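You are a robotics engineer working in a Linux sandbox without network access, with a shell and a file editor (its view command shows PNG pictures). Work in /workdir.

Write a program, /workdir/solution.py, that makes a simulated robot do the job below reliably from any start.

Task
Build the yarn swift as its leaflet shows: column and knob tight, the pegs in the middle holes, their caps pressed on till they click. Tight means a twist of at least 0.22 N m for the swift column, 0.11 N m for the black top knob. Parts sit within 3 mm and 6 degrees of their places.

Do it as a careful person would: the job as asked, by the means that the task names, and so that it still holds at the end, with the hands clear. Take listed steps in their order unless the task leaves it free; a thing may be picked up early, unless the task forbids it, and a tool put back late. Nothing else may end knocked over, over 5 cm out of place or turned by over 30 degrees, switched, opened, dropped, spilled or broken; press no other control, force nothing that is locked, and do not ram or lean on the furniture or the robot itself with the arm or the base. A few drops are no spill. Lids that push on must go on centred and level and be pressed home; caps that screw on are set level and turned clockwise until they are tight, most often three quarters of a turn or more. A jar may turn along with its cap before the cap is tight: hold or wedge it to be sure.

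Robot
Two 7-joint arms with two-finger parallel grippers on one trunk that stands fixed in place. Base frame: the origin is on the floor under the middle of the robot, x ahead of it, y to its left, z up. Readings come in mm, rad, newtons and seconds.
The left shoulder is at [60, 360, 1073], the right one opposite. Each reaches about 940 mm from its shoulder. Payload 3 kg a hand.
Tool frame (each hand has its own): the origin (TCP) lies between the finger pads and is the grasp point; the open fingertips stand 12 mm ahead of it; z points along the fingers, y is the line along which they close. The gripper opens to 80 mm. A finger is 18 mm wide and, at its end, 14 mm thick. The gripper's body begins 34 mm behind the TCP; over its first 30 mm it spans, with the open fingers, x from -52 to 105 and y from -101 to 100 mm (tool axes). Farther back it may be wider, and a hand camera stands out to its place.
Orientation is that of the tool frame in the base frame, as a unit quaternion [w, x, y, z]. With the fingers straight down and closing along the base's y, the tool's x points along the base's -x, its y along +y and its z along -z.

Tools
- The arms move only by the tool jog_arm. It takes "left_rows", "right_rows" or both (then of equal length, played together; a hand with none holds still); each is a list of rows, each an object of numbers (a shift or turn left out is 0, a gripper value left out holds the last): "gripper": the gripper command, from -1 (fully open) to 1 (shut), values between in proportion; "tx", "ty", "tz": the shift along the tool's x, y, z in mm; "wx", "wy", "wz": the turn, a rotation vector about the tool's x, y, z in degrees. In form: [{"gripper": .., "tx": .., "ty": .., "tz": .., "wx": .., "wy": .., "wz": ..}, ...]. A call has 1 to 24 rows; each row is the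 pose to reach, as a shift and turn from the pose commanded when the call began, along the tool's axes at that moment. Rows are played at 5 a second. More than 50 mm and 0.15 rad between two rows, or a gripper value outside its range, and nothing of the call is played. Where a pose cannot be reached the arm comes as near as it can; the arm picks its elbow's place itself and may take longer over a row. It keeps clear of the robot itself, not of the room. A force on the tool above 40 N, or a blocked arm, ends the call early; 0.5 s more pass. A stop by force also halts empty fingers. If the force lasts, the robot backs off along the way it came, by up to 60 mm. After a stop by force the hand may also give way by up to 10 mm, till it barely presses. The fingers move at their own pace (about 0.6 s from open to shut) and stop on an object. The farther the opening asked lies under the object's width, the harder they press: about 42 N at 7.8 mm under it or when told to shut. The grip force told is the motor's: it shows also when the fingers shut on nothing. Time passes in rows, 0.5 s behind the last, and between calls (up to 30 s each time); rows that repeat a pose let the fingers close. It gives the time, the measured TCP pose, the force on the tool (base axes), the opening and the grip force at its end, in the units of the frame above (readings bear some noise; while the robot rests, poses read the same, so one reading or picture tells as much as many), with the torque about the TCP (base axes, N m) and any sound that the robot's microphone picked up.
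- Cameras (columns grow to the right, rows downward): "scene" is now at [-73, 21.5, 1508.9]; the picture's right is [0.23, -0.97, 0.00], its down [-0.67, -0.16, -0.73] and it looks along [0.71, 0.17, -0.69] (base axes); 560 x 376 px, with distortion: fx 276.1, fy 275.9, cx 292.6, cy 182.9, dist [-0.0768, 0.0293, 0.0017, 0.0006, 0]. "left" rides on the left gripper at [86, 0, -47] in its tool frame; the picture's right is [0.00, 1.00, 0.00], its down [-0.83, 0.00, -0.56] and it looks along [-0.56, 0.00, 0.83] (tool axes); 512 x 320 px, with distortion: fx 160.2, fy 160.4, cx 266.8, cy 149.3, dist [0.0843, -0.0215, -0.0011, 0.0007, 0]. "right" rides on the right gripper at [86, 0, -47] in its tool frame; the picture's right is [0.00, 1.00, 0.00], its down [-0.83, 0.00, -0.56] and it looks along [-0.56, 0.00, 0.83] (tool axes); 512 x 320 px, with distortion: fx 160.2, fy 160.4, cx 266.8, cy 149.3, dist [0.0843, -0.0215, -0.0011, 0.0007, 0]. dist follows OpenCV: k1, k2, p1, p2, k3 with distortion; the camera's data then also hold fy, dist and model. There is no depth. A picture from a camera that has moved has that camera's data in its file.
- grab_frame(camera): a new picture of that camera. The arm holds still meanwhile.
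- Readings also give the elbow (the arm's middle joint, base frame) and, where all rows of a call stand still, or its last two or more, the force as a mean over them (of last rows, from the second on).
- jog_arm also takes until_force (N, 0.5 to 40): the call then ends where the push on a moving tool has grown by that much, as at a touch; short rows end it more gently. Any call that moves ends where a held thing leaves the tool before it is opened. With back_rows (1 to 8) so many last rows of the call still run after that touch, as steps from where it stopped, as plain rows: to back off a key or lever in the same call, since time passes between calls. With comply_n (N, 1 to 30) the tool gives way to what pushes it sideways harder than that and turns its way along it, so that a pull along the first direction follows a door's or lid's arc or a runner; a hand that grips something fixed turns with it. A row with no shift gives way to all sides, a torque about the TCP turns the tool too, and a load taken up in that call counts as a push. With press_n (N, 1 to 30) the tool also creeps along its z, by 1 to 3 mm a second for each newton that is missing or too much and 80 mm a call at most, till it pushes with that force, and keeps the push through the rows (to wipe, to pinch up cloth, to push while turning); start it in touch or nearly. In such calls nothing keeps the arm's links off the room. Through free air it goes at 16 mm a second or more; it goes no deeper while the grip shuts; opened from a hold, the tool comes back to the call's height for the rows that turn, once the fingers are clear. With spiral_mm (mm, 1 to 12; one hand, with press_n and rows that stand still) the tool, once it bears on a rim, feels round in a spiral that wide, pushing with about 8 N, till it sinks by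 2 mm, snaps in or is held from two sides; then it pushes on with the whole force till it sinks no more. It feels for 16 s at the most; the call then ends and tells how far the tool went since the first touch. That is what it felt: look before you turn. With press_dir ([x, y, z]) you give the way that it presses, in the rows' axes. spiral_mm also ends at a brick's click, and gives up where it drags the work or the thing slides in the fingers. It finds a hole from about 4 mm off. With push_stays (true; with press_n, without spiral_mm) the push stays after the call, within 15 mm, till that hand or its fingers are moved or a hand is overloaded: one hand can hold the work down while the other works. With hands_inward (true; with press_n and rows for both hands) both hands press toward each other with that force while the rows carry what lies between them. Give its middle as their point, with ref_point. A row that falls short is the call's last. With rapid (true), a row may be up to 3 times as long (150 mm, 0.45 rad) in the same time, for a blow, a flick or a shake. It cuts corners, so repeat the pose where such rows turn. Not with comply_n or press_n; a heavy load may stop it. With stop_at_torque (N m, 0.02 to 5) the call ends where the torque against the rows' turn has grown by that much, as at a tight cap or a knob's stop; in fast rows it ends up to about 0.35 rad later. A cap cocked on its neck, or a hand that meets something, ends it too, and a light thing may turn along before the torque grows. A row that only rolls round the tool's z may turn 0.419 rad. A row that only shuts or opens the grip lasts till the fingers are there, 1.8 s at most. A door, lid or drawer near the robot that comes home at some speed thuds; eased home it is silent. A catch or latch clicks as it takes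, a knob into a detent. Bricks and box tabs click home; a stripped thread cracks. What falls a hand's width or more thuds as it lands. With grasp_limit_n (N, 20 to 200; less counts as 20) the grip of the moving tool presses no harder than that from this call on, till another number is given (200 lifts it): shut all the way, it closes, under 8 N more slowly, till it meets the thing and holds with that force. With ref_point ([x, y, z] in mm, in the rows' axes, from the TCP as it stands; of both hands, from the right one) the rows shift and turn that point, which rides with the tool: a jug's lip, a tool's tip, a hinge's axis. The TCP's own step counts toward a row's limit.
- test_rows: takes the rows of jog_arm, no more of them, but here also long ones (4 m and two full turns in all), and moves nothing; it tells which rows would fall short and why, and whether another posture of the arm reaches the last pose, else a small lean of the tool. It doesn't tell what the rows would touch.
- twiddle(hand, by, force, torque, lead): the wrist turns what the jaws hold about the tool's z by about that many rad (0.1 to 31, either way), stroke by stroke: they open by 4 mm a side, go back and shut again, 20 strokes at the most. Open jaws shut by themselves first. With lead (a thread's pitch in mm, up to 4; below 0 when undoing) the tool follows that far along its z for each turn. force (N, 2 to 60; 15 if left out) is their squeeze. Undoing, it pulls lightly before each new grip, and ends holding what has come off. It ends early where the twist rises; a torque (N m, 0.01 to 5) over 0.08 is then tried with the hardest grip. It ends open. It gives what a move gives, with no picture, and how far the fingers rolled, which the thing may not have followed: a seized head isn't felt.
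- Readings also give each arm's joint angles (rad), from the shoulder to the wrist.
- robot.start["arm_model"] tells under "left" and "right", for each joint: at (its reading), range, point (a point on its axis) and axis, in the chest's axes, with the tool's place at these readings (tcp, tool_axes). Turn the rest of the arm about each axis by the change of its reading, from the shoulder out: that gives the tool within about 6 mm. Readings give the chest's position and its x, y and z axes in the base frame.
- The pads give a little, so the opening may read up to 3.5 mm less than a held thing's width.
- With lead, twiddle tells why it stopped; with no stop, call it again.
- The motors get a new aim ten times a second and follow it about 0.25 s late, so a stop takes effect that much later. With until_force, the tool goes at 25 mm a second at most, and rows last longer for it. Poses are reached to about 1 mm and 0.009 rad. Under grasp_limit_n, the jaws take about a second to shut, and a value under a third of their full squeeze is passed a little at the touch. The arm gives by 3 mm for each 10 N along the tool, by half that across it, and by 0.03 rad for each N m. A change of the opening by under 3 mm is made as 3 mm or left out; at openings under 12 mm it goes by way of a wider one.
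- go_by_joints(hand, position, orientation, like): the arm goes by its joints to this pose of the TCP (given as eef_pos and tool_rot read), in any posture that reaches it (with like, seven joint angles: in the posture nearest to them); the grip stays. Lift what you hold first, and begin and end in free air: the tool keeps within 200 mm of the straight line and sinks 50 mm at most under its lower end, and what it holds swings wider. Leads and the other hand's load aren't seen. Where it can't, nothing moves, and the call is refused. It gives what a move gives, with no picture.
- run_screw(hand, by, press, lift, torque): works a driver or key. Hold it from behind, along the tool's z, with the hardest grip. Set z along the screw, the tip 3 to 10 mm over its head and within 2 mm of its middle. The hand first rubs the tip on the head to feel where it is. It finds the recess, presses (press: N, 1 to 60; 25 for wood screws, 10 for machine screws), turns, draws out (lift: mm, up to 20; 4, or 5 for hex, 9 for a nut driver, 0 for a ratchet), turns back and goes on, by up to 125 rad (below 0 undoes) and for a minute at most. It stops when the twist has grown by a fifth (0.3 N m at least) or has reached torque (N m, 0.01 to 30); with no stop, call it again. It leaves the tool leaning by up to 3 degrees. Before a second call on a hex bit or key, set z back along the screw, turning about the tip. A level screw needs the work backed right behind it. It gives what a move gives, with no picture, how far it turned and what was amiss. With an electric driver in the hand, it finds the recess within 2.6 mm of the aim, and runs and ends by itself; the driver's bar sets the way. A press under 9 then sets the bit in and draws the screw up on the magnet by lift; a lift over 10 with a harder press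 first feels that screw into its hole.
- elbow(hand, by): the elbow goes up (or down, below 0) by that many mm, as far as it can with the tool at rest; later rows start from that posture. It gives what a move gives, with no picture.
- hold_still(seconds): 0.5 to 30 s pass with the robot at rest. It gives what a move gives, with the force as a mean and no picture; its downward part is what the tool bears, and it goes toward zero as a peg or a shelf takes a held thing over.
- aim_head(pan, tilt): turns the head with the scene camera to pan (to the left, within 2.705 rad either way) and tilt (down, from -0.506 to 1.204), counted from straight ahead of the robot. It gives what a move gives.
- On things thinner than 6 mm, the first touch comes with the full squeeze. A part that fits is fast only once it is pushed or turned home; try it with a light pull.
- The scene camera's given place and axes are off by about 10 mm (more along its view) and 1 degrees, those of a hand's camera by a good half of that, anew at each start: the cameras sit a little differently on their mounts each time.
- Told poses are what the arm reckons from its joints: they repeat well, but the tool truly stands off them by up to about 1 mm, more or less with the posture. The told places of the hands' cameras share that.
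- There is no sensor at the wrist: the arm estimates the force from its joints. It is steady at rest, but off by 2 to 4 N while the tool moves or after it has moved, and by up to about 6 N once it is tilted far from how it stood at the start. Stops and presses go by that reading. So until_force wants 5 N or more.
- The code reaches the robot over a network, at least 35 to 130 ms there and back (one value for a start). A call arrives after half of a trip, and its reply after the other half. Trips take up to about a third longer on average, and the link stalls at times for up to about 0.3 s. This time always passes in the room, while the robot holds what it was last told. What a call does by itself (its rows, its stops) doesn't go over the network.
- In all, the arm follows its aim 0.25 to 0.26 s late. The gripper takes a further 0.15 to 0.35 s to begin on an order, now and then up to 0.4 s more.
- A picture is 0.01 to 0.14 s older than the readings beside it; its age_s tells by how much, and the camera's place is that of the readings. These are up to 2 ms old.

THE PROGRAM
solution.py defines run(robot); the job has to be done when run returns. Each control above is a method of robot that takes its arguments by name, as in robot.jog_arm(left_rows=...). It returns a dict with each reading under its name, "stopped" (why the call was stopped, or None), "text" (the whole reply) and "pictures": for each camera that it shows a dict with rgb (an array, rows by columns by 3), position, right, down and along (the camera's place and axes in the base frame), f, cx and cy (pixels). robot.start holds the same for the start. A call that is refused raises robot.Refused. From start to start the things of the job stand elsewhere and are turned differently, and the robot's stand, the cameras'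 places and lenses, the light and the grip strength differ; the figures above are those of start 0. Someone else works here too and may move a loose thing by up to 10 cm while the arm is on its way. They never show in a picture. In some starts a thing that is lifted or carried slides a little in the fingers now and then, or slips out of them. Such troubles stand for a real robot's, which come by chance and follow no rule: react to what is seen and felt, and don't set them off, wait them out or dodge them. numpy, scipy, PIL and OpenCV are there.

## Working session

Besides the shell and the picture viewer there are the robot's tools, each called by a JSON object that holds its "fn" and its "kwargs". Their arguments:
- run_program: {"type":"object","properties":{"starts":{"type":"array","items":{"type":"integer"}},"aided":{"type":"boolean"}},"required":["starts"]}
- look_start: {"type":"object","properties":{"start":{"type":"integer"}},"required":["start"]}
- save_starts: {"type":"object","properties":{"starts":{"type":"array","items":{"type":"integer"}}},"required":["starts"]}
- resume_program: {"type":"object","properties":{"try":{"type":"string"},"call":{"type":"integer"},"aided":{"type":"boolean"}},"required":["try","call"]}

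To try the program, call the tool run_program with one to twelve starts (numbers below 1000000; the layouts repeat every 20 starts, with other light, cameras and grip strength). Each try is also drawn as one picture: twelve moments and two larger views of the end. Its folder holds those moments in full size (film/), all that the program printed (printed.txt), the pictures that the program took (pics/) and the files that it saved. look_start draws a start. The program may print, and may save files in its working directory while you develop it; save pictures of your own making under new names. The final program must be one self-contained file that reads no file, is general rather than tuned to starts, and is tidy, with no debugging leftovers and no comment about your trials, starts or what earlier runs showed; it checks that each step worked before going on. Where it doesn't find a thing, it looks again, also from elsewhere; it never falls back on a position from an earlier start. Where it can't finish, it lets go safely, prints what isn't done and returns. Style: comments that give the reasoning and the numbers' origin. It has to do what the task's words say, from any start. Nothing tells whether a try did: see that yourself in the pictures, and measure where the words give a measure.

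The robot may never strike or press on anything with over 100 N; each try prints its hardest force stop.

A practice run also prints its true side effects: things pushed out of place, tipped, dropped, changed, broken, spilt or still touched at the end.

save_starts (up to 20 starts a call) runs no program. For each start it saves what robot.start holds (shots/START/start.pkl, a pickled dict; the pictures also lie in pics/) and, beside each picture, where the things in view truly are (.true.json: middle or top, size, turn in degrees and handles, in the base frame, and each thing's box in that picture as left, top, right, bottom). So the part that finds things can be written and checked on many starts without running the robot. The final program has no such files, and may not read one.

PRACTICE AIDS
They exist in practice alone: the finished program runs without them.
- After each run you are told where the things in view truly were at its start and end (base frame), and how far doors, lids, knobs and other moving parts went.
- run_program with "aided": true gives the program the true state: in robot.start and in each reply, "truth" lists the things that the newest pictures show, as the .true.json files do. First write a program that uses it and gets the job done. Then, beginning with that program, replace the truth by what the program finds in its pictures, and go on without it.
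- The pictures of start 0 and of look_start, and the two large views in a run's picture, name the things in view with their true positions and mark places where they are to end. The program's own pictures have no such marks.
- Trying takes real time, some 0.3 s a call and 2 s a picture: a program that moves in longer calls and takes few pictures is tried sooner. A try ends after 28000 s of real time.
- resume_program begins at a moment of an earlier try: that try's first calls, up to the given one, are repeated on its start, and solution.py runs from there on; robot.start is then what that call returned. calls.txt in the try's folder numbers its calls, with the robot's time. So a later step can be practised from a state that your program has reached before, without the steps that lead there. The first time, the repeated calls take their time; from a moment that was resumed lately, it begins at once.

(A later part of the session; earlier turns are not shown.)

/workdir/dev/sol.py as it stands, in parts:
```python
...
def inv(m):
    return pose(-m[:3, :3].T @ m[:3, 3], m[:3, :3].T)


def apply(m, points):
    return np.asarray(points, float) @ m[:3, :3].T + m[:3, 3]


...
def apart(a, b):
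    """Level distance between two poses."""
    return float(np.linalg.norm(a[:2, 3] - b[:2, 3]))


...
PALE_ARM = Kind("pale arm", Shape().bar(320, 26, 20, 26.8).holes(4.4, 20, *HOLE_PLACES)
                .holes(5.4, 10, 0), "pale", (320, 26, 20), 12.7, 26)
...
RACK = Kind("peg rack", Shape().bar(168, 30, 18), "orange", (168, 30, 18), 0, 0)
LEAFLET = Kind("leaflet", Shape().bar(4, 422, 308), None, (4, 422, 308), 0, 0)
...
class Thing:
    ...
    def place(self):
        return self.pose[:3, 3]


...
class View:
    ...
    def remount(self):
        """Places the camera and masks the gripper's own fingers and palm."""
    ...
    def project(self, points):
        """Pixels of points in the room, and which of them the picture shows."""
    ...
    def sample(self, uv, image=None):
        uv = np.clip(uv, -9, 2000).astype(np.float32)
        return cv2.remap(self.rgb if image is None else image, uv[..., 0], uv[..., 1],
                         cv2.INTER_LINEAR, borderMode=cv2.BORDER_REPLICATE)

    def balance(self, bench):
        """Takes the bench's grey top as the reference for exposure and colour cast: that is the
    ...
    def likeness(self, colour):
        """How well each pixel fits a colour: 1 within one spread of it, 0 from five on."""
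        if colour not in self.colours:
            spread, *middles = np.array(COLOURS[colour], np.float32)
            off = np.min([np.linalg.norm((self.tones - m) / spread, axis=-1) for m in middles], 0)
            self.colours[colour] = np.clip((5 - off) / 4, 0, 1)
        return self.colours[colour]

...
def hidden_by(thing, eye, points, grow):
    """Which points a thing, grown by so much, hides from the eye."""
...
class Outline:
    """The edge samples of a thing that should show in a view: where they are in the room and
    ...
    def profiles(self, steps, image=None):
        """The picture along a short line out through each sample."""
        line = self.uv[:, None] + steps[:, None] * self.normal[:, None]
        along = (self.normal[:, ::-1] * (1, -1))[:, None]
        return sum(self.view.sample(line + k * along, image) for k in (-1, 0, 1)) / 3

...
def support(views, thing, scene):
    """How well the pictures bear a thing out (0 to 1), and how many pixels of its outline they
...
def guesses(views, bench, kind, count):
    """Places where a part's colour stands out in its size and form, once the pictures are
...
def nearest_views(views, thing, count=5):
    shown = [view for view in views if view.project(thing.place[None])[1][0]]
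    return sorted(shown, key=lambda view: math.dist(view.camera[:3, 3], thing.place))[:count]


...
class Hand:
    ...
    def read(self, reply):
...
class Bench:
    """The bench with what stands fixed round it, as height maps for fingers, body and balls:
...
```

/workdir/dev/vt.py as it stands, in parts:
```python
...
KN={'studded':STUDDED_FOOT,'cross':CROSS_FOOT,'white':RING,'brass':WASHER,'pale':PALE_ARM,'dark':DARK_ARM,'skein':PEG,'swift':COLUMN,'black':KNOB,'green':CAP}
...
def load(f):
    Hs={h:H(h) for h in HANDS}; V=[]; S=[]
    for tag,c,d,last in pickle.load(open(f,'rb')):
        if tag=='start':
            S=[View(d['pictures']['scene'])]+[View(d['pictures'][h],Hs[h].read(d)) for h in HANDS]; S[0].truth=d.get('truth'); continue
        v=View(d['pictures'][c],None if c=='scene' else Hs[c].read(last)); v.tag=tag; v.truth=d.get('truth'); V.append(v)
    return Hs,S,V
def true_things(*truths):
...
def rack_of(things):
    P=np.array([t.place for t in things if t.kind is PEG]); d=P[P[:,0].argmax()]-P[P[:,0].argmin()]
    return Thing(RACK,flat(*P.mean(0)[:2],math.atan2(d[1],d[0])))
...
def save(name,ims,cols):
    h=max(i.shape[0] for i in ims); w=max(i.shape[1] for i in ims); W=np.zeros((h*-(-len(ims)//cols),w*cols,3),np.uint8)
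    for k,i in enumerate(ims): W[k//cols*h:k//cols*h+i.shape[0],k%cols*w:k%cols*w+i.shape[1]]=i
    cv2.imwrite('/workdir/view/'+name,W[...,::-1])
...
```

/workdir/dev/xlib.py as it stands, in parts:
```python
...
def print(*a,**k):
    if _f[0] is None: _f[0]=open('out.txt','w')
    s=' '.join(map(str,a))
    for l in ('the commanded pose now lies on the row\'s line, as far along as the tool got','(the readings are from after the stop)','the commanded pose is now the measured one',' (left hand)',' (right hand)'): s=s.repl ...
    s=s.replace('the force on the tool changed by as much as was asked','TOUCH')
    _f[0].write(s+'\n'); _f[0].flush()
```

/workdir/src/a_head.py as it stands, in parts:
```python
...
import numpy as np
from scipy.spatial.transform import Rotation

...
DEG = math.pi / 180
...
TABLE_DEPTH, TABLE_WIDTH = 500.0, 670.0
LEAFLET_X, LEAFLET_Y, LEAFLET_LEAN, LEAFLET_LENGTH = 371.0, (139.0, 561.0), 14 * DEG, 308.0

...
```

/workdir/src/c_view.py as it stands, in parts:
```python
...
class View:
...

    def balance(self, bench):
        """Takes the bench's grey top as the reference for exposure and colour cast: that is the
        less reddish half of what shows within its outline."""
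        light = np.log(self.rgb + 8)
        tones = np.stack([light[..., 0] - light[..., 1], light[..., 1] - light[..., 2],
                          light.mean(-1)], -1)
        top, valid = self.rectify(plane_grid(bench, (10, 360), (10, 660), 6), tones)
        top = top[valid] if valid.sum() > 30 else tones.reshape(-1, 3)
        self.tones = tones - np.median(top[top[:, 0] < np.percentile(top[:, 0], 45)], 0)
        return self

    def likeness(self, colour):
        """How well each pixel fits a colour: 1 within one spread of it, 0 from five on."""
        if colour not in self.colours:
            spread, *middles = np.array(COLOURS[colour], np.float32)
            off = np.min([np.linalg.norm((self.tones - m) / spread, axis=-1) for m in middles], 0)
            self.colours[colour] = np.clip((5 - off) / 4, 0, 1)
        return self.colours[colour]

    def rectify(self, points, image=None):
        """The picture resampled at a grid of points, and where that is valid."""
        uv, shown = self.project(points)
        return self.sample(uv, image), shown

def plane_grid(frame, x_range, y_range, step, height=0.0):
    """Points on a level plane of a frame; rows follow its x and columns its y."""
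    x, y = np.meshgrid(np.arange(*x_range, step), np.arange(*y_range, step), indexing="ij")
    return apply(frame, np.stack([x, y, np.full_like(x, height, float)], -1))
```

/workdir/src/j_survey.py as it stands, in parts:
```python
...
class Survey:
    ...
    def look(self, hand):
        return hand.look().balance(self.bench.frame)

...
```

```bash
cd /workdir && cat dev/vt.py dev/rec.py dev/build.sh dev/o.sh dev/mont.py dev/t_find.py dev/t_bench.py dev/truth.py solution.py; cat dev/x2.py; ls runs | tail -30; du -sh runs; df -h /workdir | tail -1
```

```text
# vision test helpers
import sys,time,pickle
sys.path.insert(0,'/workdir/dev')
from sol import *
np.set_printoptions(precision=2,suppress=True,linewidth=170)
KN={'studded':STUDDED_FOOT,'cross':CROSS_FOOT,'white':RING,'brass':WASHER,'pale':PALE_ARM,'dark':DARK_ARM,'skein':PEG,'swift':COLUMN,'black':KNOB,'green':CAP}
class H:
    def __init__(s,name): s.name=name; s.mount=NOMINAL_MOUNT.copy()
    def read(s,d):
        h=s.name; q=d[h+'_tool_rot']; s.pose=pose(d[h+'_eef_pos'],Rotation.from_quat([*q[1:],q[0]]).as_matrix()); s.opening=d[h+'_opening']; return s
def load(f):
    Hs={h:H(h) for h in HANDS}; V=[]; S=[]
    for tag,c,d,last in pickle.load(open(f,'rb')):
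        if tag=='start':
            S=[View(d['pictures']['scene'])]+[View(d['pictures'][h],Hs[h].read(d)) for h in HANDS]; S[0].truth=d.get('truth'); continue
        v=View(d['pictures'][c],None if c=='scene' else Hs[c].read(last)); v.tag=tag; v.truth=d.get('truth'); V.append(v)
    return Hs,S,V
def true_things(*truths):
    out=[]
    for T in truths:
        for t in T or []:
            k=KN.get(t['name'].split()[0])
            if k is None: continue
            p=flat(*t['centre'][:2],t['yaw']*DEG,t['foot_top_z'][0])
            if not any(o.kind is k and apart(o.pose,p)<6 for o in out): out.append(Thing(k,p))
    return out
def rack_of(things):
    P=np.array([t.place for t in things if t.kind is PEG]); d=P[P[:,0].argmax()]-P[P[:,0].argmin()]
    return Thing(RACK,flat(*P.mean(0)[:2],math.atan2(d[1],d[0])))
def draw(v,things,scene=None,k=3,box=None):
    im=cv2.resize(v.rgb.clip(0,255).astype(np.uint8),None,fx=k,fy=k,interpolation=cv2.INTER_CUBIC)
    for t in things:
        o=Outline(v,t,scene or things)
        for p,n in zip(o.uv,o.normal):
            q=((p+.5)*k-.5).round().astype(int); im[q[1],q[0]]=(0,255,255)
            if k>4: cv2.circle(im,tuple(q.tolist()),1,(0,255,255),-1); r=(q+n*4).round().astype(int); cv2.circle(im,tuple(r.tolist()),0,(255,0,255),-1)
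    return im
def save(name,ims,cols):
    h=max(i.shape[0] for i in ims); w=max(i.shape[1] for i in ims); W=np.zeros((h*-(-len(ims)//cols),w*cols,3),np.uint8)
    for k,i in enumerate(ims): W[k//cols*h:k//cols*h+i.shape[0],k%cols*w:k%cols*w+i.shape[1]]=i
    cv2.imwrite('/workdir/view/'+name,W[...,::-1])
FLAT=np.array([5,5,0,0,0,3*DEG])
def mount_err(h): return np.r_[h.mount[:3,3]-NOMINAL_MOUNT[:3,3],rotvec(inv(NOMINAL_MOUNT)@h.mount)/DEG]
# recording wrapper around the robot (dev only)
import pickle,time,builtins
class Rec:
    def __init__(s,robot):
        s._r=robot; s.start=robot.start; s.last=robot.start; s.log=[('start','scene',dict(robot.start),None)]; s.Refused=robot.Refused; s.n=0; s.truth={}
    def __getattr__(s,n):
        def f(**k):
            d=getattr(s._r,n)(**k); s.n+=1
            if n=='grab_frame': s.log.append((s.n,k['camera'],dict(d),{a:b for a,b in s.last.items() if a!='pictures'})); s.truth=d.get('truth')
            else: s.last=d
            return d
        return f
    def save(s): pickle.dump(s.log,open('log.pkl','wb'))
cd /workdir; cat src/*.py > dev/sol.py
d=$(ls -d /workdir/runs/*/ | tail -1); echo $d; cut -c1-${1:-500} $d/out.txt | sed 's/stops so far: [0-9]*, the hardest at [0-9]* N//' | tr '\n' '~' | sed 's/~    T / | /g; s/studded swift foot/SF/g; s/swift column/COL/g; s/\.0\([], ]\)/\1/g' | tr '~' '\n'; cat $d/printed.txt | tail -8; tail -1 $d/calls.txt
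import sys
from PIL import Image, ImageDraw
# mont.py out cols scale rot files...
out,cols,sc,rot=sys.argv[1],int(sys.argv[2]),float(sys.argv[3]),int(sys.argv[4])
ims=[]
for f in sys.argv[5:]:
    box=None
    if ':' in f: f,b=f.split(':'); box=tuple(map(int,b.split(',')))
    im=Image.open(f).convert('RGB')
    if box: im=im.crop(box)
    im=im.resize((int(im.width*sc),int(im.height*sc)),Image.BICUBIC)
    if rot: im=im.rotate(rot,expand=True)
    ImageDraw.Draw(im).text((2,2),f.split('/')[-1],fill=(255,255,0))
    ims.append(im)
w=max(i.width for i in ims);h=max(i.height for i in ims)
W=Image.new('RGB',(w*cols,h*((len(ims)+cols-1)//cols)))
for k,i in enumerate(ims): W.paste(i,((k%cols)*w,(k//cols)*h))
W.save(out)
from vt import *
import sol
C=pickle.load(open('corners.pkl','rb')); R=pickle.load(open('cal.pkl','rb')); K={k.name:k for k in [*KN.values(),RACK]}
for s in R:
    Hs,S,V=load(f'../runs/023_start{s}/log.pkl'); T=[Thing(K[n],p) for n,p in R[s][1]]; B=C[s%20]; V=V[:-1]
    for v in V: v.balance(B)
    for n,h in Hs.items():
        t0=time.time(); W=[v for v in V if v.hand is h]; scene=[leaflet_on(B)]
        bars=[]
        for k in (STUDDED_FOOT,CROSS_FOOT,PALE_ARM,DARK_ARM):
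            bars+=[g for g in guesses(W[:3],B,k,2 if k is CROSS_FOOT else 1) if not any(overlaps(g,o) for o in bars)][:1]
        adjust(W[:3],[[b] for b in bars],scene,LYING_FLAT*2,reaches=(8,5))
        adjust(W,[[b] for b in bars],scene,LYING_FLAT*2,h,reaches=(20,14,10,7,5))
        e=mount_err(h); adjust(W,[[b] for b in bars],scene,LYING_FLAT*2,h,reaches=(3,2,2))
        a=mount_err(h); m=h.mount; h.mount=R[s][0][n]; print(s,n,e-a,a-mount_err(h),'%.1fs'%(time.time()-t0)); h.mount=m
    for kinds in ([STUDDED_FOOT,CROSS_FOOT,PALE_ARM,DARK_ARM,RACK],[COLUMN,KNOB,RING,WASHER,CAP]):
        t0=time.time()
        for k in kinds:
            o=[]
            for g in guesses(V,B,k,4 if k.is_bar else 8):
                if any(overlaps(g,x,6) for x in scene): continue
                adjust(V,[[g]],scene,LYING_FLAT,reaches=FROM_AFAR); sc,seen=support(V,g,scene)
                t=min(T,key=lambda t:apart(t.pose,g.pose)); d=apart(t.pose,g.pose)
                o.append(('*%.2f(%.1f,%d)'%(sc,d,seen) if t.kind is k and d<8 else '%.2f%s'%(sc,t.kind.name[:3] if d<15 else '')))
            print('   ',k.name,*o)
        scene+=[t for t in T if t.kind.is_bar or t.kind is PEG]; print('    %.1fs'%(time.time()-t0))
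from vt import *
C=pickle.load(open('corners.pkl','rb')); R=pickle.load(open('cal.pkl','rb')); K={k.name:k for k in [*KN.values(),RACK]}
f=lambda B:'(%.1f,%.1f,%.2f)'%(*B[:2,3],yaw_of(B)/DEG)
ims=[]
for s in R:
    Hs,S,V=load(f'../runs/023_start{s}/log.pkl'); T=[Thing(K[n],p) for n,p in R[s][1]]
    t0=time.time(); c=bench_candidates([V[-1]]+S[1:]); print(s,f(C[s%20]),*['%.2f '%k+f(B) for k,B in c],'|',*['%.2f '%k+f(B) for k,B in bench_candidates([V[-1]],2)],'%.1fs'%(time.time()-t0))
    G=[Thing(BENCH,c[0][1]),leaflet_on(c[0][1])]
    adjust([V[-1]],[G],G[1:],np.array([20,20,0,0,0,3*DEG]),reaches=(6,4,3,2)); print('   scene',f(G[0].pose))
    for n,h in Hs.items(): h.mount=R[s][0][n]
    for v in V[:-1]: v.remount()
    adjust(V[:-1],[G],G[1:]+T,np.array([20,20,0,0,0,3*DEG]),reaches=(12,8,5,3,2)); print('   hands',f(G[0].pose))
    adjust(V[:-1],[[G[0]]],G[1:]+T,np.array([20,20,0,0,0,3*DEG]),reaches=(5,3,2));adjust(V[:-1],[[G[1]]],G[1:]+T,np.array([20,20,0,0,2*DEG,3*DEG]),reaches=(5,3,2))
    L=inv(G[0].pose)@G[1].pose; print('   alone',f(G[0].pose),L[:3,3],rotvec(L)/DEG)
    if s in(105,108):
        for k in (0,9):
            im=draw(V[k],G,G[1:]+T,k=1); im[V[k].own>0]=im[V[k].own>0]//2+np.array([100,0,0],np.uint8); ims.append(cv2.resize(im[::-1,::-1],None,fx=1.5,fy=1.5))
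save('a.png',ims,2)
import json,pickle,numpy as np
def things(s):
    T={}
    for c in ('scene','left','right'):
        for t in json.load(open(f'/workdir/shots/{s}/pics/000_{c}.true.json'))['things']:
            T[(t['name'],tuple(t['centre']))]=t
    return list(T.values())
def start(s): return pickle.load(open(f'/workdir/shots/{s}/start.pkl','rb'))
import sys,os,time,pickle,traceback
sys.path.insert(0,'/workdir/dev')
from vt import *
from rec import Rec
from xlib import print
def run(robot):
    r=Rec(robot); S=Survey(r); t0=time.time()
    try:
        V,missing=S.survey()
        B=S.bench; print('bench',B.frame[:2,3],yaw_of(B.frame)/DEG,(inv(B.frame)@B.leaflet.pose)[:2,3],rotvec(inv(B.frame)@B.leaflet.pose)/DEG,len(V),'missing',[k.name for k in missing])
        print(*[mount_err(h) for h in S.hands])
        T=true_things(*[d.get('truth') for _,_,d,_ in r.log[::-1]])
        print(*['%s %.1f'%(t.kind.name[:3],min([apart(t.pose,u.pose) for u in T if u.kind is t.kind] or [-1])) for t in S.things])
        pickle.dump((B.frame,B.leaflet.pose,{h.name:h.mount for h in S.hands},[(t.kind.name,t.pose) for t in S.things]),open('res.pkl','wb'))
        S.park(S.room())
    except Exception: print(traceback.format_exc())
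    r.save(); print('end',time.time()-t0,r.last['time_s'])
from xlib import *
from xlib import print
Z=np.array([0,0,1.])
class Y:
    def __init__(s,robot,h='left'):
        s.r=robot; s.x=X(robot); s.h=h; s.x.up(robot.hold_still(seconds=.5))
    def find(s,n,near=None):
        T=[t for t in s.x.pic(s.h,n)['truth'] if n in t['name']]
        if near is not None: T.sort(key=lambda t:np.linalg.norm(np.array(t['centre'][:2])-near[:2]))
        if T: print('   T',T[0]['name'],T[0]['centre'],T[0]['yaw'],T[0]['tilt'],T[0]['foot_top_z']); return T[0]
    def up(s,z=930): s.x.go(s.h,s.x.pose(s.h)[0]*[1,1,0]+z*Z)
    def pick(s,p,yaw,w,z=930):
        x,h=s.x,s.h
        s.up(z); x.go(h,[p[0],p[1],z],ori(yaw),g=gw(w+14)); x.go(h,np.array(p)+25*Z); x.pic(h,'pre'); x.go(h,p,step=12,hold=1); x.grip(h,1); x.say(h,'grip'); s.up(z)
    def put(s,p,yaw,w):
        x,h=s.x,s.h
        x.go(h,[p[0],p[1],x.pose(h)[0][2]],ori(yaw)); x.go(h,np.array(p)+10*Z); x.go(h,p,step=4,hold=1); s.rel(w)
    def rows(s,P,**kw):
        p0,R0=s.x.pose(s.h)
        return s.x.up(s.r.jog_arm(**{s.h+'_rows':[dict(zip(('tx','ty','tz'),map(float,R0.T@q))) for q in P]},**kw))
    def insert(s,c,yaw,depth,tag,pre=2.5):
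        x,h=s.x,s.h
        c=np.array(c,float); x.go(h,[c[0],c[1],x.pose(h)[0][2]],ori(yaw)); x.go(h,c+14*Z,hold=1); x.pic(h,'hover'); x.go(h,c+2*Z,step=6,hold=1); x.say(h,tag+' above')
        z0=x.pose(h)[0][2]; s.rows([-Z*k*(2+pre)/3 for k in(1,2,3,3)]); x.say(h,tag+' touch'); 
        for r in (1.0,1.7,2.5):
            if x.pose(h)[0][2]<z0-2-pre+0.9: break
            a=np.arange(1,11)*2*np.pi/8
            s.rows([r*np.array([np.cos(t),np.sin(t),0]) for t in a]+[0*Z,0*Z]); x.say(h,tag+' circle %.1f'%r)
        n=int(np.ceil((depth-pre)/2.5))
        if n>0: s.rows([-Z*k*(depth-pre)/n for k in list(range(1,n+1))+[n]],until_force=12); x.say(h,tag+' down')
    def base(s): return np.array(s.find('column')['centre'][:2],float)
    def rel(s,w): s.x.grip(s.h,gw(w+10)); s.x.go(s.h,s.x.pose(s.h)[0]+30*Z)
019_start6
020_start6
021_start6
022_start6
023_start100
023_start104
023_start105
023_start108
023_start111
023_start112
024_start120
024_start121
024_start122
024_start123
024_start124
024_start125
024_start126
024_start127
024_start128
024_start129
025_start130
025_start131
025_start132
025_start133
025_start134
025_start135
025_start136
025_start137
025_start138
025_start139
732M	runs
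/dev/vda        252G  2.3G   79G   3% /
```

```bash
cd /workdir && for s in 120 122 124 125 129 132 134 135 137; do echo == $s; cut -c1-260 runs/02[45]_start$s/out.txt; done; python3 - <<'E'
import pickle
L=pickle.load(open('/workdir/runs/024_start129/log.pkl','rb'))
for t in L[3][2]['truth']: print(t)
E
```

```text
== 120
bench [ 565.31 -124.86] 0.08458325498399312 [371.77 351.01] [-0.01 12.73 -0.11] 14 missing ['pale arm', 'brass washer']
[  5.34   0.19 -11.27   0.04  -0.44  -0.5 ] [-0.77 -2.48 -3.55  0.15  0.22  0.38]
cro 0.8 dar 0.8 stu 0.7 peg -1.0 peg 1.0 peg 1.0 peg 1.1 peg 1.1 whi 0.9 bla 0.5 gre 1.1 gre 0.1 gre 0.4 gre 0.4 col 0.3
end 126.71840119361877 89.6
== 122
bench [ 565.61 -185.24] 2.161145425331154 [370.51 351.05] [-0.   13.28 -0.01] 14 missing []
[-4.93  2.94  1.25 -0.09 -0.2  -0.63] [-1.08 -0.98  0.98  0.02 -0.05 -0.15]
stu 0.7 dar 0.2 cro 0.2 pal 1.0 peg -1.0 peg 0.7 peg 0.7 peg 0.6 peg 0.6 bla 0.5 whi 1.3 gre 0.7 bra 0.7 gre 1.0 col 0.1 gre 0.3 gre 1.5
end 124.98342943191528 89.0
== 124
bench [205.18 -97.95] -45.1406922061102 [371.73 350.52] [ 0.   12.9   0.03] 14 missing []
[-4.79  6.48  7.34 -0.3  -0.31  0.41] [-0.59 -1.57 -4.04  0.44  0.33 -0.23]
cro 1.5 stu 1.9 dar 2.8 pal 59.3 peg -1.0 peg 0.3 peg 0.8 peg 0.5 peg 0.9 gre 1.2 whi 3.6 gre 0.9 bra 3.4 gre 0.9 bla 0.2 gre 0.8 col 0.6
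end 140.5077624320984 93.2
== 125
bench [ 139.39 -321.11] -0.6452103730125496 [370.86 347.9 ] [-0.06 11.02 -0.75] 12 missing ['cross foot', 'studded foot', 'pale arm', 'dark arm', 'peg rack', 'column', 'black knob', 'white ring', 'brass washer', 'green cap', 'green cap']
[ 12.99  18.31 -14.93  -3.89  -0.62  -1.73] [11.56  6.48  8.69 -0.21 -1.01  1.47]
gre 14.7 gre 15.4
end 98.75172090530396 86.8
== 129
bench [ 514.95 -275.1 ] 0.019701927510531726 [372.65 350.65] [-0.01 13.18 -0.13] 14 missing []
[ 9.71  3.86 -6.84 -0.65  0.36  0.14] [ 4.84  1.55 -0.38  0.54 -0.34  0.34]
cro 0.9 dar 1.2 stu 1.1 pal 229.4 peg -1.0 peg 0.9 peg 1.1 peg 1.4 peg 0.7 bra 0.5 bla 0.3 gre 0.5 whi 1.2 gre 1.0 col 1.0 gre 1.0 gre 0.6
end 133.28767919540405 90.4
== 132
bench [ 515.36 -324.3 ] 0.09368513875726175 [371.3  350.22] [-0.02 14.   -0.36] 14 missing []
[ 8.45 -1.14 -3.49 -0.6   0.31 -0.17] [-0.51  3.48 -7.91  0.24  0.1  -0.52]
cro 0.4 stu 0.9 dar 1.7 pal 162.5 peg -1.0 peg 0.3 peg 0.7 peg 0.6 peg 0.4 bla 0.7 whi 0.9 gre 0.7 bra 0.8 gre 1.3 gre 0.7 col 0.3 gre 0.5
end 157.68186354637146 90.8
== 134
bench [ 514.54 -174.58] 0.02700149198466157 [373.27 349.97] [ 0.   12.69 -0.05] 14 missing ['pale arm']
[  6.26  -2.92 -13.8   -0.55   0.35   0.39] [ 5.66  0.78 -9.61  0.58  0.6   0.16]
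stu 0.4 dar 0.8 cro 0.7 peg -1.0 peg 0.3 peg 0.3 peg 0.5 peg 0.4 bra 0.2 bla 0.8 gre 1.0 gre 0.8 col 0.7 gre 0.9 gre 0.5 whi 1.2
end 142.1787669658661 87.9
== 135
bench [ 514.77 -275.2 ] -0.07023206683032523 [378.69 346.55] [0.01 9.92 0.02] 14 missing []
[-11.16   3.75   6.94  -0.48  -0.23   0.12] [-12.76   2.76  13.64  -0.12  -0.39   0.3 ]
cro 0.2 pal 0.6 dar 0.9 stu 0.4 peg -1.0 peg 0.4 peg 0.4 peg 0.2 peg 0.1 whi 0.2 bra 0.7 gre 0.6 col 0.3 bla 0.6 gre 0.5 gre 0.2 gre 0.1
end 143.58158707618713 90.7
== 137
bench [ 515.27 -174.65] 0.1035469807347451 [380.47 365.05] [ 0.   12.64  0.04] 14 missing ['pale arm']
[-3.12 -1.51 -0.85  0.31 -0.17 -0.1 ] [ 0.59 -3.91 -2.55  0.35 -0.56  0.24]
cro 0.1 stu 0.7 dar 0.5 peg -1.0 peg 0.7 peg 0.3 peg 0.3 peg 0.2 whi 0.4 bra 0.6 bla 0.8 gre 0.5 gre 0.4 gre 1.1 col 0.9 gre 0.2
end 142.62057447433472 89.8
{'name': 'studded swift foot', 'centre': [647.0, 127.0, 762.0], 'size': [240.0, 36.0, 34.0], 'yaw': 37.0, 'tilt': 0, 'foot_top_z': [745.0, 779.0]}
{'name': 'cross foot', 'centre': [738.0, -89.0, 756.0], 'size': [240.0, 36.0, 22.0], 'yaw': -2.0, 'tilt': 0, 'foot_top_z': [745.0, 767.0]}
{'name': 'white bearing ring', 'centre': [825.0, 112.0, 748.0], 'size': [32.0, 30.0, 6.0], 'yaw': 162.0, 'tilt': 0, 'foot_top_z': [745.0, 751.0]}
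{'name': 'brass washer', 'centre': [817.0, 185.0, 747.0], 'size': [24.0, 23.0, 4.0], 'yaw': -150.0, 'tilt': 0, 'foot_top_z': [745.0, 749.0]}
{'name': 'pale swift arm', 'centre': [710.0, 252.0, 755.0], 'size': [320.0, 26.0, 20.0], 'yaw': 0.0, 'tilt': 0, 'foot_top_z': [745.0, 765.0]}
{'name': 'dark swift arm', 'centre': [704.0, 322.0, 755.0], 'size': [320.0, 26.0, 20.0], 'yaw': -9.0, 'tilt': 0, 'foot_top_z': [745.0, 765.0]}
{'name': 'skein peg', 'centre': [613.0, -185.0, 791.0], 'size': [14.0, 14.0, 80.0], 'yaw': -75.0, 'tilt': 0, 'foot_top_z': [751.0, 831.0]}
{'name': 'skein peg', 'centre': [654.0, -174.0, 791.0], 'size': [14.0, 14.0, 80.0], 'yaw': -75.0, 'tilt': 0, 'foot_top_z': [751.0, 831.0]}
{'name': 'skein peg', 'centre': [694.0, -163.0, 791.0], 'size': [14.0, 14.0, 80.0], 'yaw': -75.0, 'tilt': 0, 'foot_top_z': [751.0, 831.0]}
{'name': 'skein peg', 'centre': [735.0, -152.0, 791.0], 'size': [14.0, 14.0, 80.0], 'yaw': -75.0, 'tilt': 0, 'foot_top_z': [751.0, 831.0]}
{'name': 'swift column', 'centre': [747.0, -7.0, 785.0], 'size': [34.0, 34.0, 80.0], 'yaw': -81.0, 'tilt': 0, 'foot_top_z': [745.0, 825.0]}
{'name': 'black top knob', 'centre': [812.0, -151.0, 757.0], 'size': [32.0, 32.0, 25.0], 'yaw': 70.0, 'tilt': 0, 'foot_top_z': [745.0, 770.0]}
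{'name': 'green peg cap', 'centre': [595.0, -37.0, 754.0], 'size': [24.0, 24.0, 18.0], 'yaw': -15.0, 'tilt': 0, 'foot_top_z': [745.0, 763.0]}
{'name': 'green peg cap', 'centre': [653.0, -239.0, 754.0], 'size': [24.0, 24.0, 18.0], 'yaw': 83.0, 'tilt': 0, 'foot_top_z': [745.0, 763.0]}
{'name': 'green peg cap', 'centre': [929.0, -205.0, 754.0], 'size': [24.0, 24.0, 18.0], 'yaw': 96.0, 'tilt': 0, 'foot_top_z': [745.0, 763.0]}
{'name': 'green peg cap', 'centre': [858.0, -229.0, 754.0], 'size': [24.0, 24.0, 18.0], 'yaw': -119.0, 'tilt': 0, 'foot_top_z': [745.0, 763.0]}
```

```bash
cd /workdir/dev && cat > t_sv.py <<'E'
from vt import *
import glob
K={k.name:k for k in [*KN.values(),RACK]}
def get(s):
    d=glob.glob(f'/workdir/runs/*_start{s}')[-1]
    Hs,S,V=load(d+'/log.pkl'); fr,lf,mo,th=pickle.load(open(d+'/res.pkl','rb'))
    for n,h in Hs.items(): h.mount=mo[n]
    sc=V[0]; V=V[1:]
    for v in V: v.remount(); v.balance(fr)
    B=Bench(fr,Thing(LEAFLET,lf),3.0)
    T=true_things(*[v.truth for v in V[::-1]+[sc]])
    T=[t for t in T if (inv(fr)@t.pose)[1,3]<680]
    return Hs,S,sc,V,B,T
if __name__=='__main__':
    ims=[]
    for s in map(int,sys.argv[1:]):
        Hs,S,sc,V,B,T=get(s); p=[t for t in T if t.kind is PALE_ARM][0]
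        near=nearest_views(V,p); print(s,support(near,p,[B.leaflet]+T),[round(apart(g.pose,p.pose)) for g in guesses(V,B,PALE_ARM,6)])
        for v in (V[0],V[3]):
            pts=apply(p.pose,np.array([[[x,0,20] for x in (-130,-100,-50,50,100,130)]],float)); uv,ok=v.project(pts); print('  ',v.sample(uv,v.tones)[0][ok[0]].round(2).tolist(), v.sample(uv)[0][ok[0]].mean(0))
        v=V[0]; ims+=[v.rgb.astype(np.uint8)[::-1,::-1],(np.dstack([v.likeness('pale'),v.likeness('white'),v.likeness('orange')])*255).astype(np.uint8)[::-1,::-1]]
    save('a.png',ims,4)
E
python3 t_sv.py 120 124 129 132 134 137
```

```text
120 (np.float64(0.2596337350048404), np.float64(472.5357057473185)) [272, 196, 223, 10, 21, 613]
   [[0.17000000178813934, 0.23999999463558197, 0.4399999976158142], [0.1899999976158142, 0.25999999046325684, 0.3700000047683716], [0.2199999988079071, 0.33000001311302185, 0.18000000715255737], [0.30000001192092896, 0.4099999964237213, -0.10999999940395355], [0.30000001192092896, 0.4300000071525574, -0.12999999523162842], [0.30000001192092896, 0.4300000071525574, -0.17000000178813934]] [154.55 120.84  74.9 ]
   [[0.10999999940395355, 0.10999999940395355, 0.550000011920929], [0.14000000059604645, 0.1599999964237213, 0.4300000071525574], [0.20999999344348907, 0.2800000011920929, 0.18000000715255737], [0.28999999165534973, 0.4300000071525574, -0.17000000178813934], [0.30000001192092896, 0.4000000059604645, -0.3100000023841858]] [154.27 125.81  87.39]
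124 (np.float64(0.4625232648851487), np.float64(547.4130953406284)) [14, 14, 62, 241, 206, 97]
   [[0.10999999940395355, 0.20000000298023224, 0.49000000953674316], [0.10999999940395355, 0.20999999344348907, 0.47999998927116394], [0.11999999731779099, 0.23999999463558197, 0.4300000071525574], [0.1599999964237213, 0.2800000011920929, 0.33000001311302185], [0.18000000715255737, 0.28999999165534973, 0.28999999165534973], [0.1899999976158142, 0.3100000023841858, 0.27000001072883606]] [210.19 172.76 114.08]
   [[0.07999999821186066, 0.14000000059604645, 0.41999998688697815], [0.10000000149011612, 0.1599999964237213, 0.38999998569488525], [0.11999999731779099, 0.20999999344348907, 0.33000001311302185], [0.1599999964237213, 0.28999999165534973, 0.20000000298023224], [0.17000000178813934, 0.30000001192092896, 0.1599999964237213], [0.1899999976158142, 0.30000001192092896, 0.14000000059604645]] [202.66 169.75 116.32]
129 (np.float64(0.47668434574135626), np.float64(498.5368350205581)) [12, 18, 213, 248, 168, 198]
   [[0.15000000596046448, 0.2199999988079071, 0.5299999713897705], [0.17000000178813934, 0.2199999988079071, 0.4699999988079071], [0.18000000715255737, 0.25, 0.38999998569488525], [0.20999999344348907, 0.3199999928474426, 0.20999999344348907], [0.23999999463558197, 0.30000001192092896, 0.1599999964237213], [0.23999999463558197, 0.3199999928474426, 0.11999999731779099]] [150.8  129.08  92.49]
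   [[0.09000000357627869, 0.07000000029802322, 0.8100000023841858], [0.10999999940395355, 0.11999999731779099, 0.7200000286102295], [0.15000000596046448, 0.20000000298023224, 0.5799999833106995], [0.1899999976158142, 0.3100000023841858, 0.3400000035762787], [0.20000000298023224, 0.30000001192092896, 0.25999999046325684]] [159.88 143.76 111.69]
132 (np.float64(0.4174876629072706), np.float64(514.0804659195431)) [17, 14, 159, 152, 173, 209]
   [[0.10000000149011612, 0.20999999344348907, 0.4399999976158142], [0.10000000149011612, 0.20999999344348907, 0.4399999976158142], [0.11999999731779099, 0.2199999988079071, 0.4000000059604645], [0.15000000596046448, 0.25999999046325684, 0.30000001192092896], [0.15000000596046448, 0.27000001072883606, 0.2800000011920929], [0.17000000178813934, 0.27000001072883606, 0.2199999988079071]] [219.8  183.08 120.9 ]
   [[0.03999999910593033, 0.07000000029802322, 0.5400000214576721], [0.07000000029802322, 0.12999999523162842, 0.4699999988079071], [0.10999999940395355, 0.20000000298023224, 0.3799999952316284], [0.14000000059604645, 0.25999999046325684, 0.25], [0.1599999964237213, 0.27000001072883606, 0.1899999976158142], [0.17000000178813934, 0.2800000011920929, 0.1599999964237213]] [194.15 165.43 115.42]
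134 (np.float64(0.2881026613750324), np.float64(479.3338885209179)) [256, 209, 13, 46, 193, 223]
   [[0.17000000178813934, 0.25999999046325684, 0.5600000023841858], [0.1899999976158142, 0.27000001072883606, 0.5], [0.2199999988079071, 0.30000001192092896, 0.3499999940395355], [0.2800000011920929, 0.38999998569488525, 0.07999999821186066], [0.28999999165534973, 0.3499999940395355, 0.05999999865889549], [0.28999999165534973, 0.38999998569488525, -0.029999999329447746]] [133.11 107.48  70.93]
   [[0.10999999940395355, 0.11999999731779099, 0.6800000071525574], [0.15000000596046448, 0.18000000715255737, 0.550000011920929], [0.20999999344348907, 0.27000001072883606, 0.3100000023841858], [0.2800000011920929, 0.36000001430511475, 0.05000000074505806]] [166.06 142.49 107.51]
137 (np.float64(0.43284113578500427), np.float64(510.65161459213)) [19, 4, 156, 177, 210, 202]
   [[0.09000000357627869, 0.20000000298023224, 0.4399999976158142], [0.10000000149011612, 0.20000000298023224, 0.4099999964237213], [0.10999999940395355, 0.20999999344348907, 0.3700000047683716], [0.11999999731779099, 0.23000000417232513, 0.3199999928474426], [0.15000000596046448, 0.25, 0.25999999046325684], [0.15000000596046448, 0.25999999046325684, 0.2199999988079071]] [206.27 174.68 116.87]
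   [[0.029999999329447746, 0.03999999910593033, 0.5099999904632568], [0.05999999865889549, 0.10000000149011612, 0.44999998807907104], [0.09000000357627869, 0.18000000715255737, 0.33000001311302185], [0.11999999731779099, 0.25, 0.27000001072883606]] [222.51 198.35 147.94]
```

View /workdir/view/a.png

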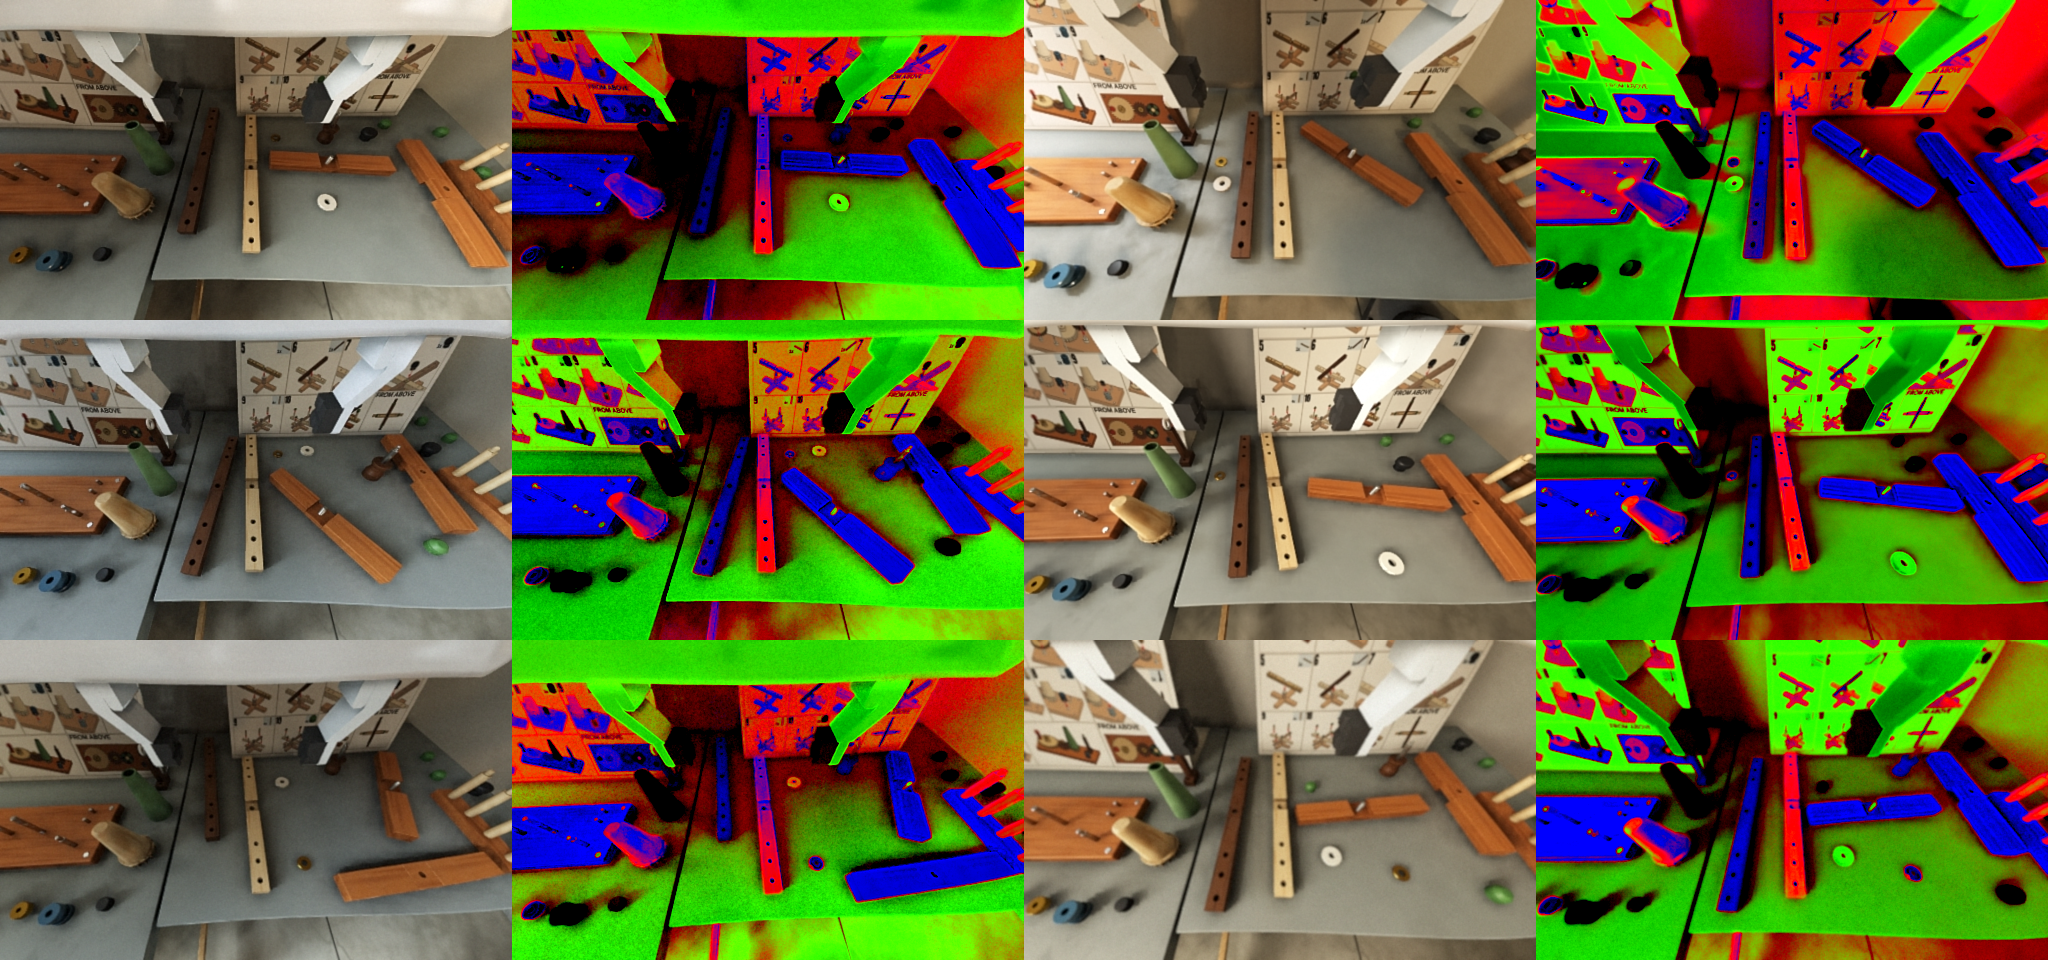

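```bash
cd /workdir && python3 - <<'E'
s=open('src/c_view.py').read()
a=s.index('    def balance(self, bench):'); b=s.index('    def likeness')
s=s[:a]+'''    def balance(self, bench):
        """Takes the bench's grey top as the reference for exposure and colour cast.  The light
        changes across the bench, so the reference starts as the less reddish half of what shows
        within the top's outline and then follows what is like it from place to place."""
        light = np.log(self.rgb + 8)
        tones = np.stack([light[..., 0] - light[..., 1], light[..., 1] - light[..., 2],
                          light.mean(-1)], -1)
        points = plane_grid(bench.frame, (10, 490), (10, 660), 18).reshape(-1, 3)
        uv, shown = self.project(points)
        shown &= ~hidden_by(bench.leaflet, self.camera[:3, 3], points, 8.0)
        nodes = np.mgrid[8:tones.shape[1]:16, 8:tones.shape[0]:16].T
        uv = uv[shown] if shown.sum() > 15 else nodes.reshape(-1, 2)
        top = self.sample(uv[None], tones)[0]
        grey = np.median(top[top[:, 0] <= np.percentile(top[:, 0], 45)], 0)
        for places in (uv, uv, uv, nodes.reshape(-1, 2)):
            trust = np.exp(-0.5 * (((top - grey) / (0.04, 0.05, 0.3)) ** 2).sum(-1)) + 1e-5
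            weight = trust / (1 + cdist(places, uv, "sqeuclidean") / 30 ** 2) ** 3
            grey = weight @ top / weight.sum(1, keepdims=True)
        grey = grey.reshape(*nodes.shape[:2], 3).astype(np.float32)
        self.tones, self.colours = tones - cv2.resize(grey, tones.shape[1::-1]), {}
        return self

'''+s[b:]
open('src/c_view.py','w').write(s)
s=open('src/a_head.py').read()
s=s.replace("from scipy.spatial.transform","from scipy.spatial.distance import cdist\nfrom scipy.spatial.transform")
s=s.replace("LEAFLET_X, LEAFLET_Y, LEAFLET_LEAN, LEAFLET_LENGTH = 371.0, (139.0, 561.0), 14 * DEG, 308.0","LEAFLET_X, LEAFLET_Y = 371.0, (139.0, 561.0)    # the foot of the leaflet, which leans back")
open('src/a_head.py','w').write(s)
E
sed -i 's/balance(self.bench.frame)/balance(self.bench)/' src/j_survey.py; sh dev/build.sh; cd dev; python3 - <<'E'
s=open('t_sv.py').read()
s=s.replace("    for v in V: v.remount(); v.balance(fr)\n    B=Bench(fr,Thing(LEAFLET,lf),3.0)\n","    B=Bench(fr,Thing(LEAFLET,lf),3.0)\n    for v in V: v.remount(); v.balance(B)\n")
open('t_sv.py','w').write(s)
E
cat > t_col3.py <<'E'
from t_sv import *
D={}
for s in range(120,140):
    if s==125: continue
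    Hs,S,sc,V,B,T=get(s); sc_=[B.leaflet]+T+[rack_of(T)]
    for t in T:
        for v in nearest_views(V,t,7):
            o=Outline(v,t,sc_); m=o.coloured&~o.marked
            if m.sum()>3:
                p=o.profiles(np.array([-2.0]),v.tones)[:,0][m]; D.setdefault(t.kind.name,[]).append(p[np.random.choice(len(p),20)])
    for v in V:
        P=plane_grid(B.frame,(10,490),(10,660),25).reshape(-1,3); uv,ok=v.project(P)
        for t in sc_: ok&=~hidden_by(t,v.camera[:3,3],P,5.)
        if ok.any(): D.setdefault('table',[]).append(v.sample(uv[ok][None],v.tones)[0])
D={k:np.concatenate(v) for k,v in D.items()}; pickle.dump(D,open('cols.pkl','wb'))
for k,p in D.items(): print('%-13s'%k,*np.percentile(p,[3,16,50,84,97],axis=0).T)
E
time python3 t_col3.py; python3 t_sv.py 120 124 129 132 134 137 | grep -v '^  '
```

```text
studded foot  [0.29 0.41 0.48 0.55 0.63] [0.23 0.36 0.46 0.54 0.6 ] [-1.46 -0.64 -0.18  0.01  0.16]
cross foot    [0.33 0.39 0.46 0.53 0.59] [0.23 0.37 0.47 0.54 0.61] [-1.36 -0.48 -0.12  0.03  0.21]
white ring    [-0.01  0.01  0.03  0.07  0.15] [-0.04 -0.03 -0.    0.05  0.2 ] [-0.82  0.03  0.41  0.56  0.71]
brass washer  [0.03 0.15 0.29 0.36 0.42] [0.09 0.52 0.73 0.89 1.09] [-0.94 -0.72 -0.37  0.02  0.31]
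pale arm      [0.04 0.1  0.16 0.29 0.36] [0.07 0.16 0.24 0.37 0.46] [-1.25 -0.82  0.22  0.54  0.71]
dark arm      [0.14 0.3  0.38 0.44 0.5 ] [0.01 0.14 0.24 0.31 0.39] [-2.16 -1.83 -0.75 -0.4  -0.2 ]
peg           [0.05 0.08 0.14 0.24 0.35] [0.08 0.13 0.21 0.33 0.45] [-0.62 -0.1   0.35  0.62  0.8 ]
column        [0.19 0.34 0.4  0.46 0.5 ] [0.11 0.2  0.27 0.34 0.41] [-1.55 -1.21 -0.84 -0.58 -0.29]
black knob    [-0.05 -0.01  0.02  0.06  0.12] [-0.11 -0.06 -0.02  0.04  0.13] [-1.82 -1.49 -1.13 -0.87 -0.43]
green cap     [-0.44 -0.39 -0.33 -0.25  0.07] [0.23 0.4  0.5  0.56 0.63] [-1.47 -0.91 -0.42 -0.15  0.19]
table         [-0.02 -0.01  0.    0.01  0.06] [-0.02 -0.01 -0.    0.02  0.08] [-0.56 -0.15  0.01  0.05  0.1 ]
120 (np.float64(0.38725085965723377), np.float64(472.5357057473185)) [16, 18, 79, 193, 169, 223]
124 (np.float64(0.46953949340072326), np.float64(547.4130953406284)) [14, 14, 62, 204, 97, 239]
129 (np.float64(0.5222177065319737), np.float64(498.5368350205581)) [18, 15, 198, 168, 211, 255]
132 (np.float64(0.43205752955791354), np.float64(514.0804659195431)) [14, 14, 209, 230, 149, 170]
134 (np.float64(0.39004113785653827), np.float64(479.3338885209179)) [18, 16, 193, 166, 223, 133]
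137 (np.float64(0.44184526279284503), np.float64(510.65161459213)) [16, 177, 210, 475, 262, 206]
real	0m15.493s
user	0m23.727s
sys	0m0.539s
```

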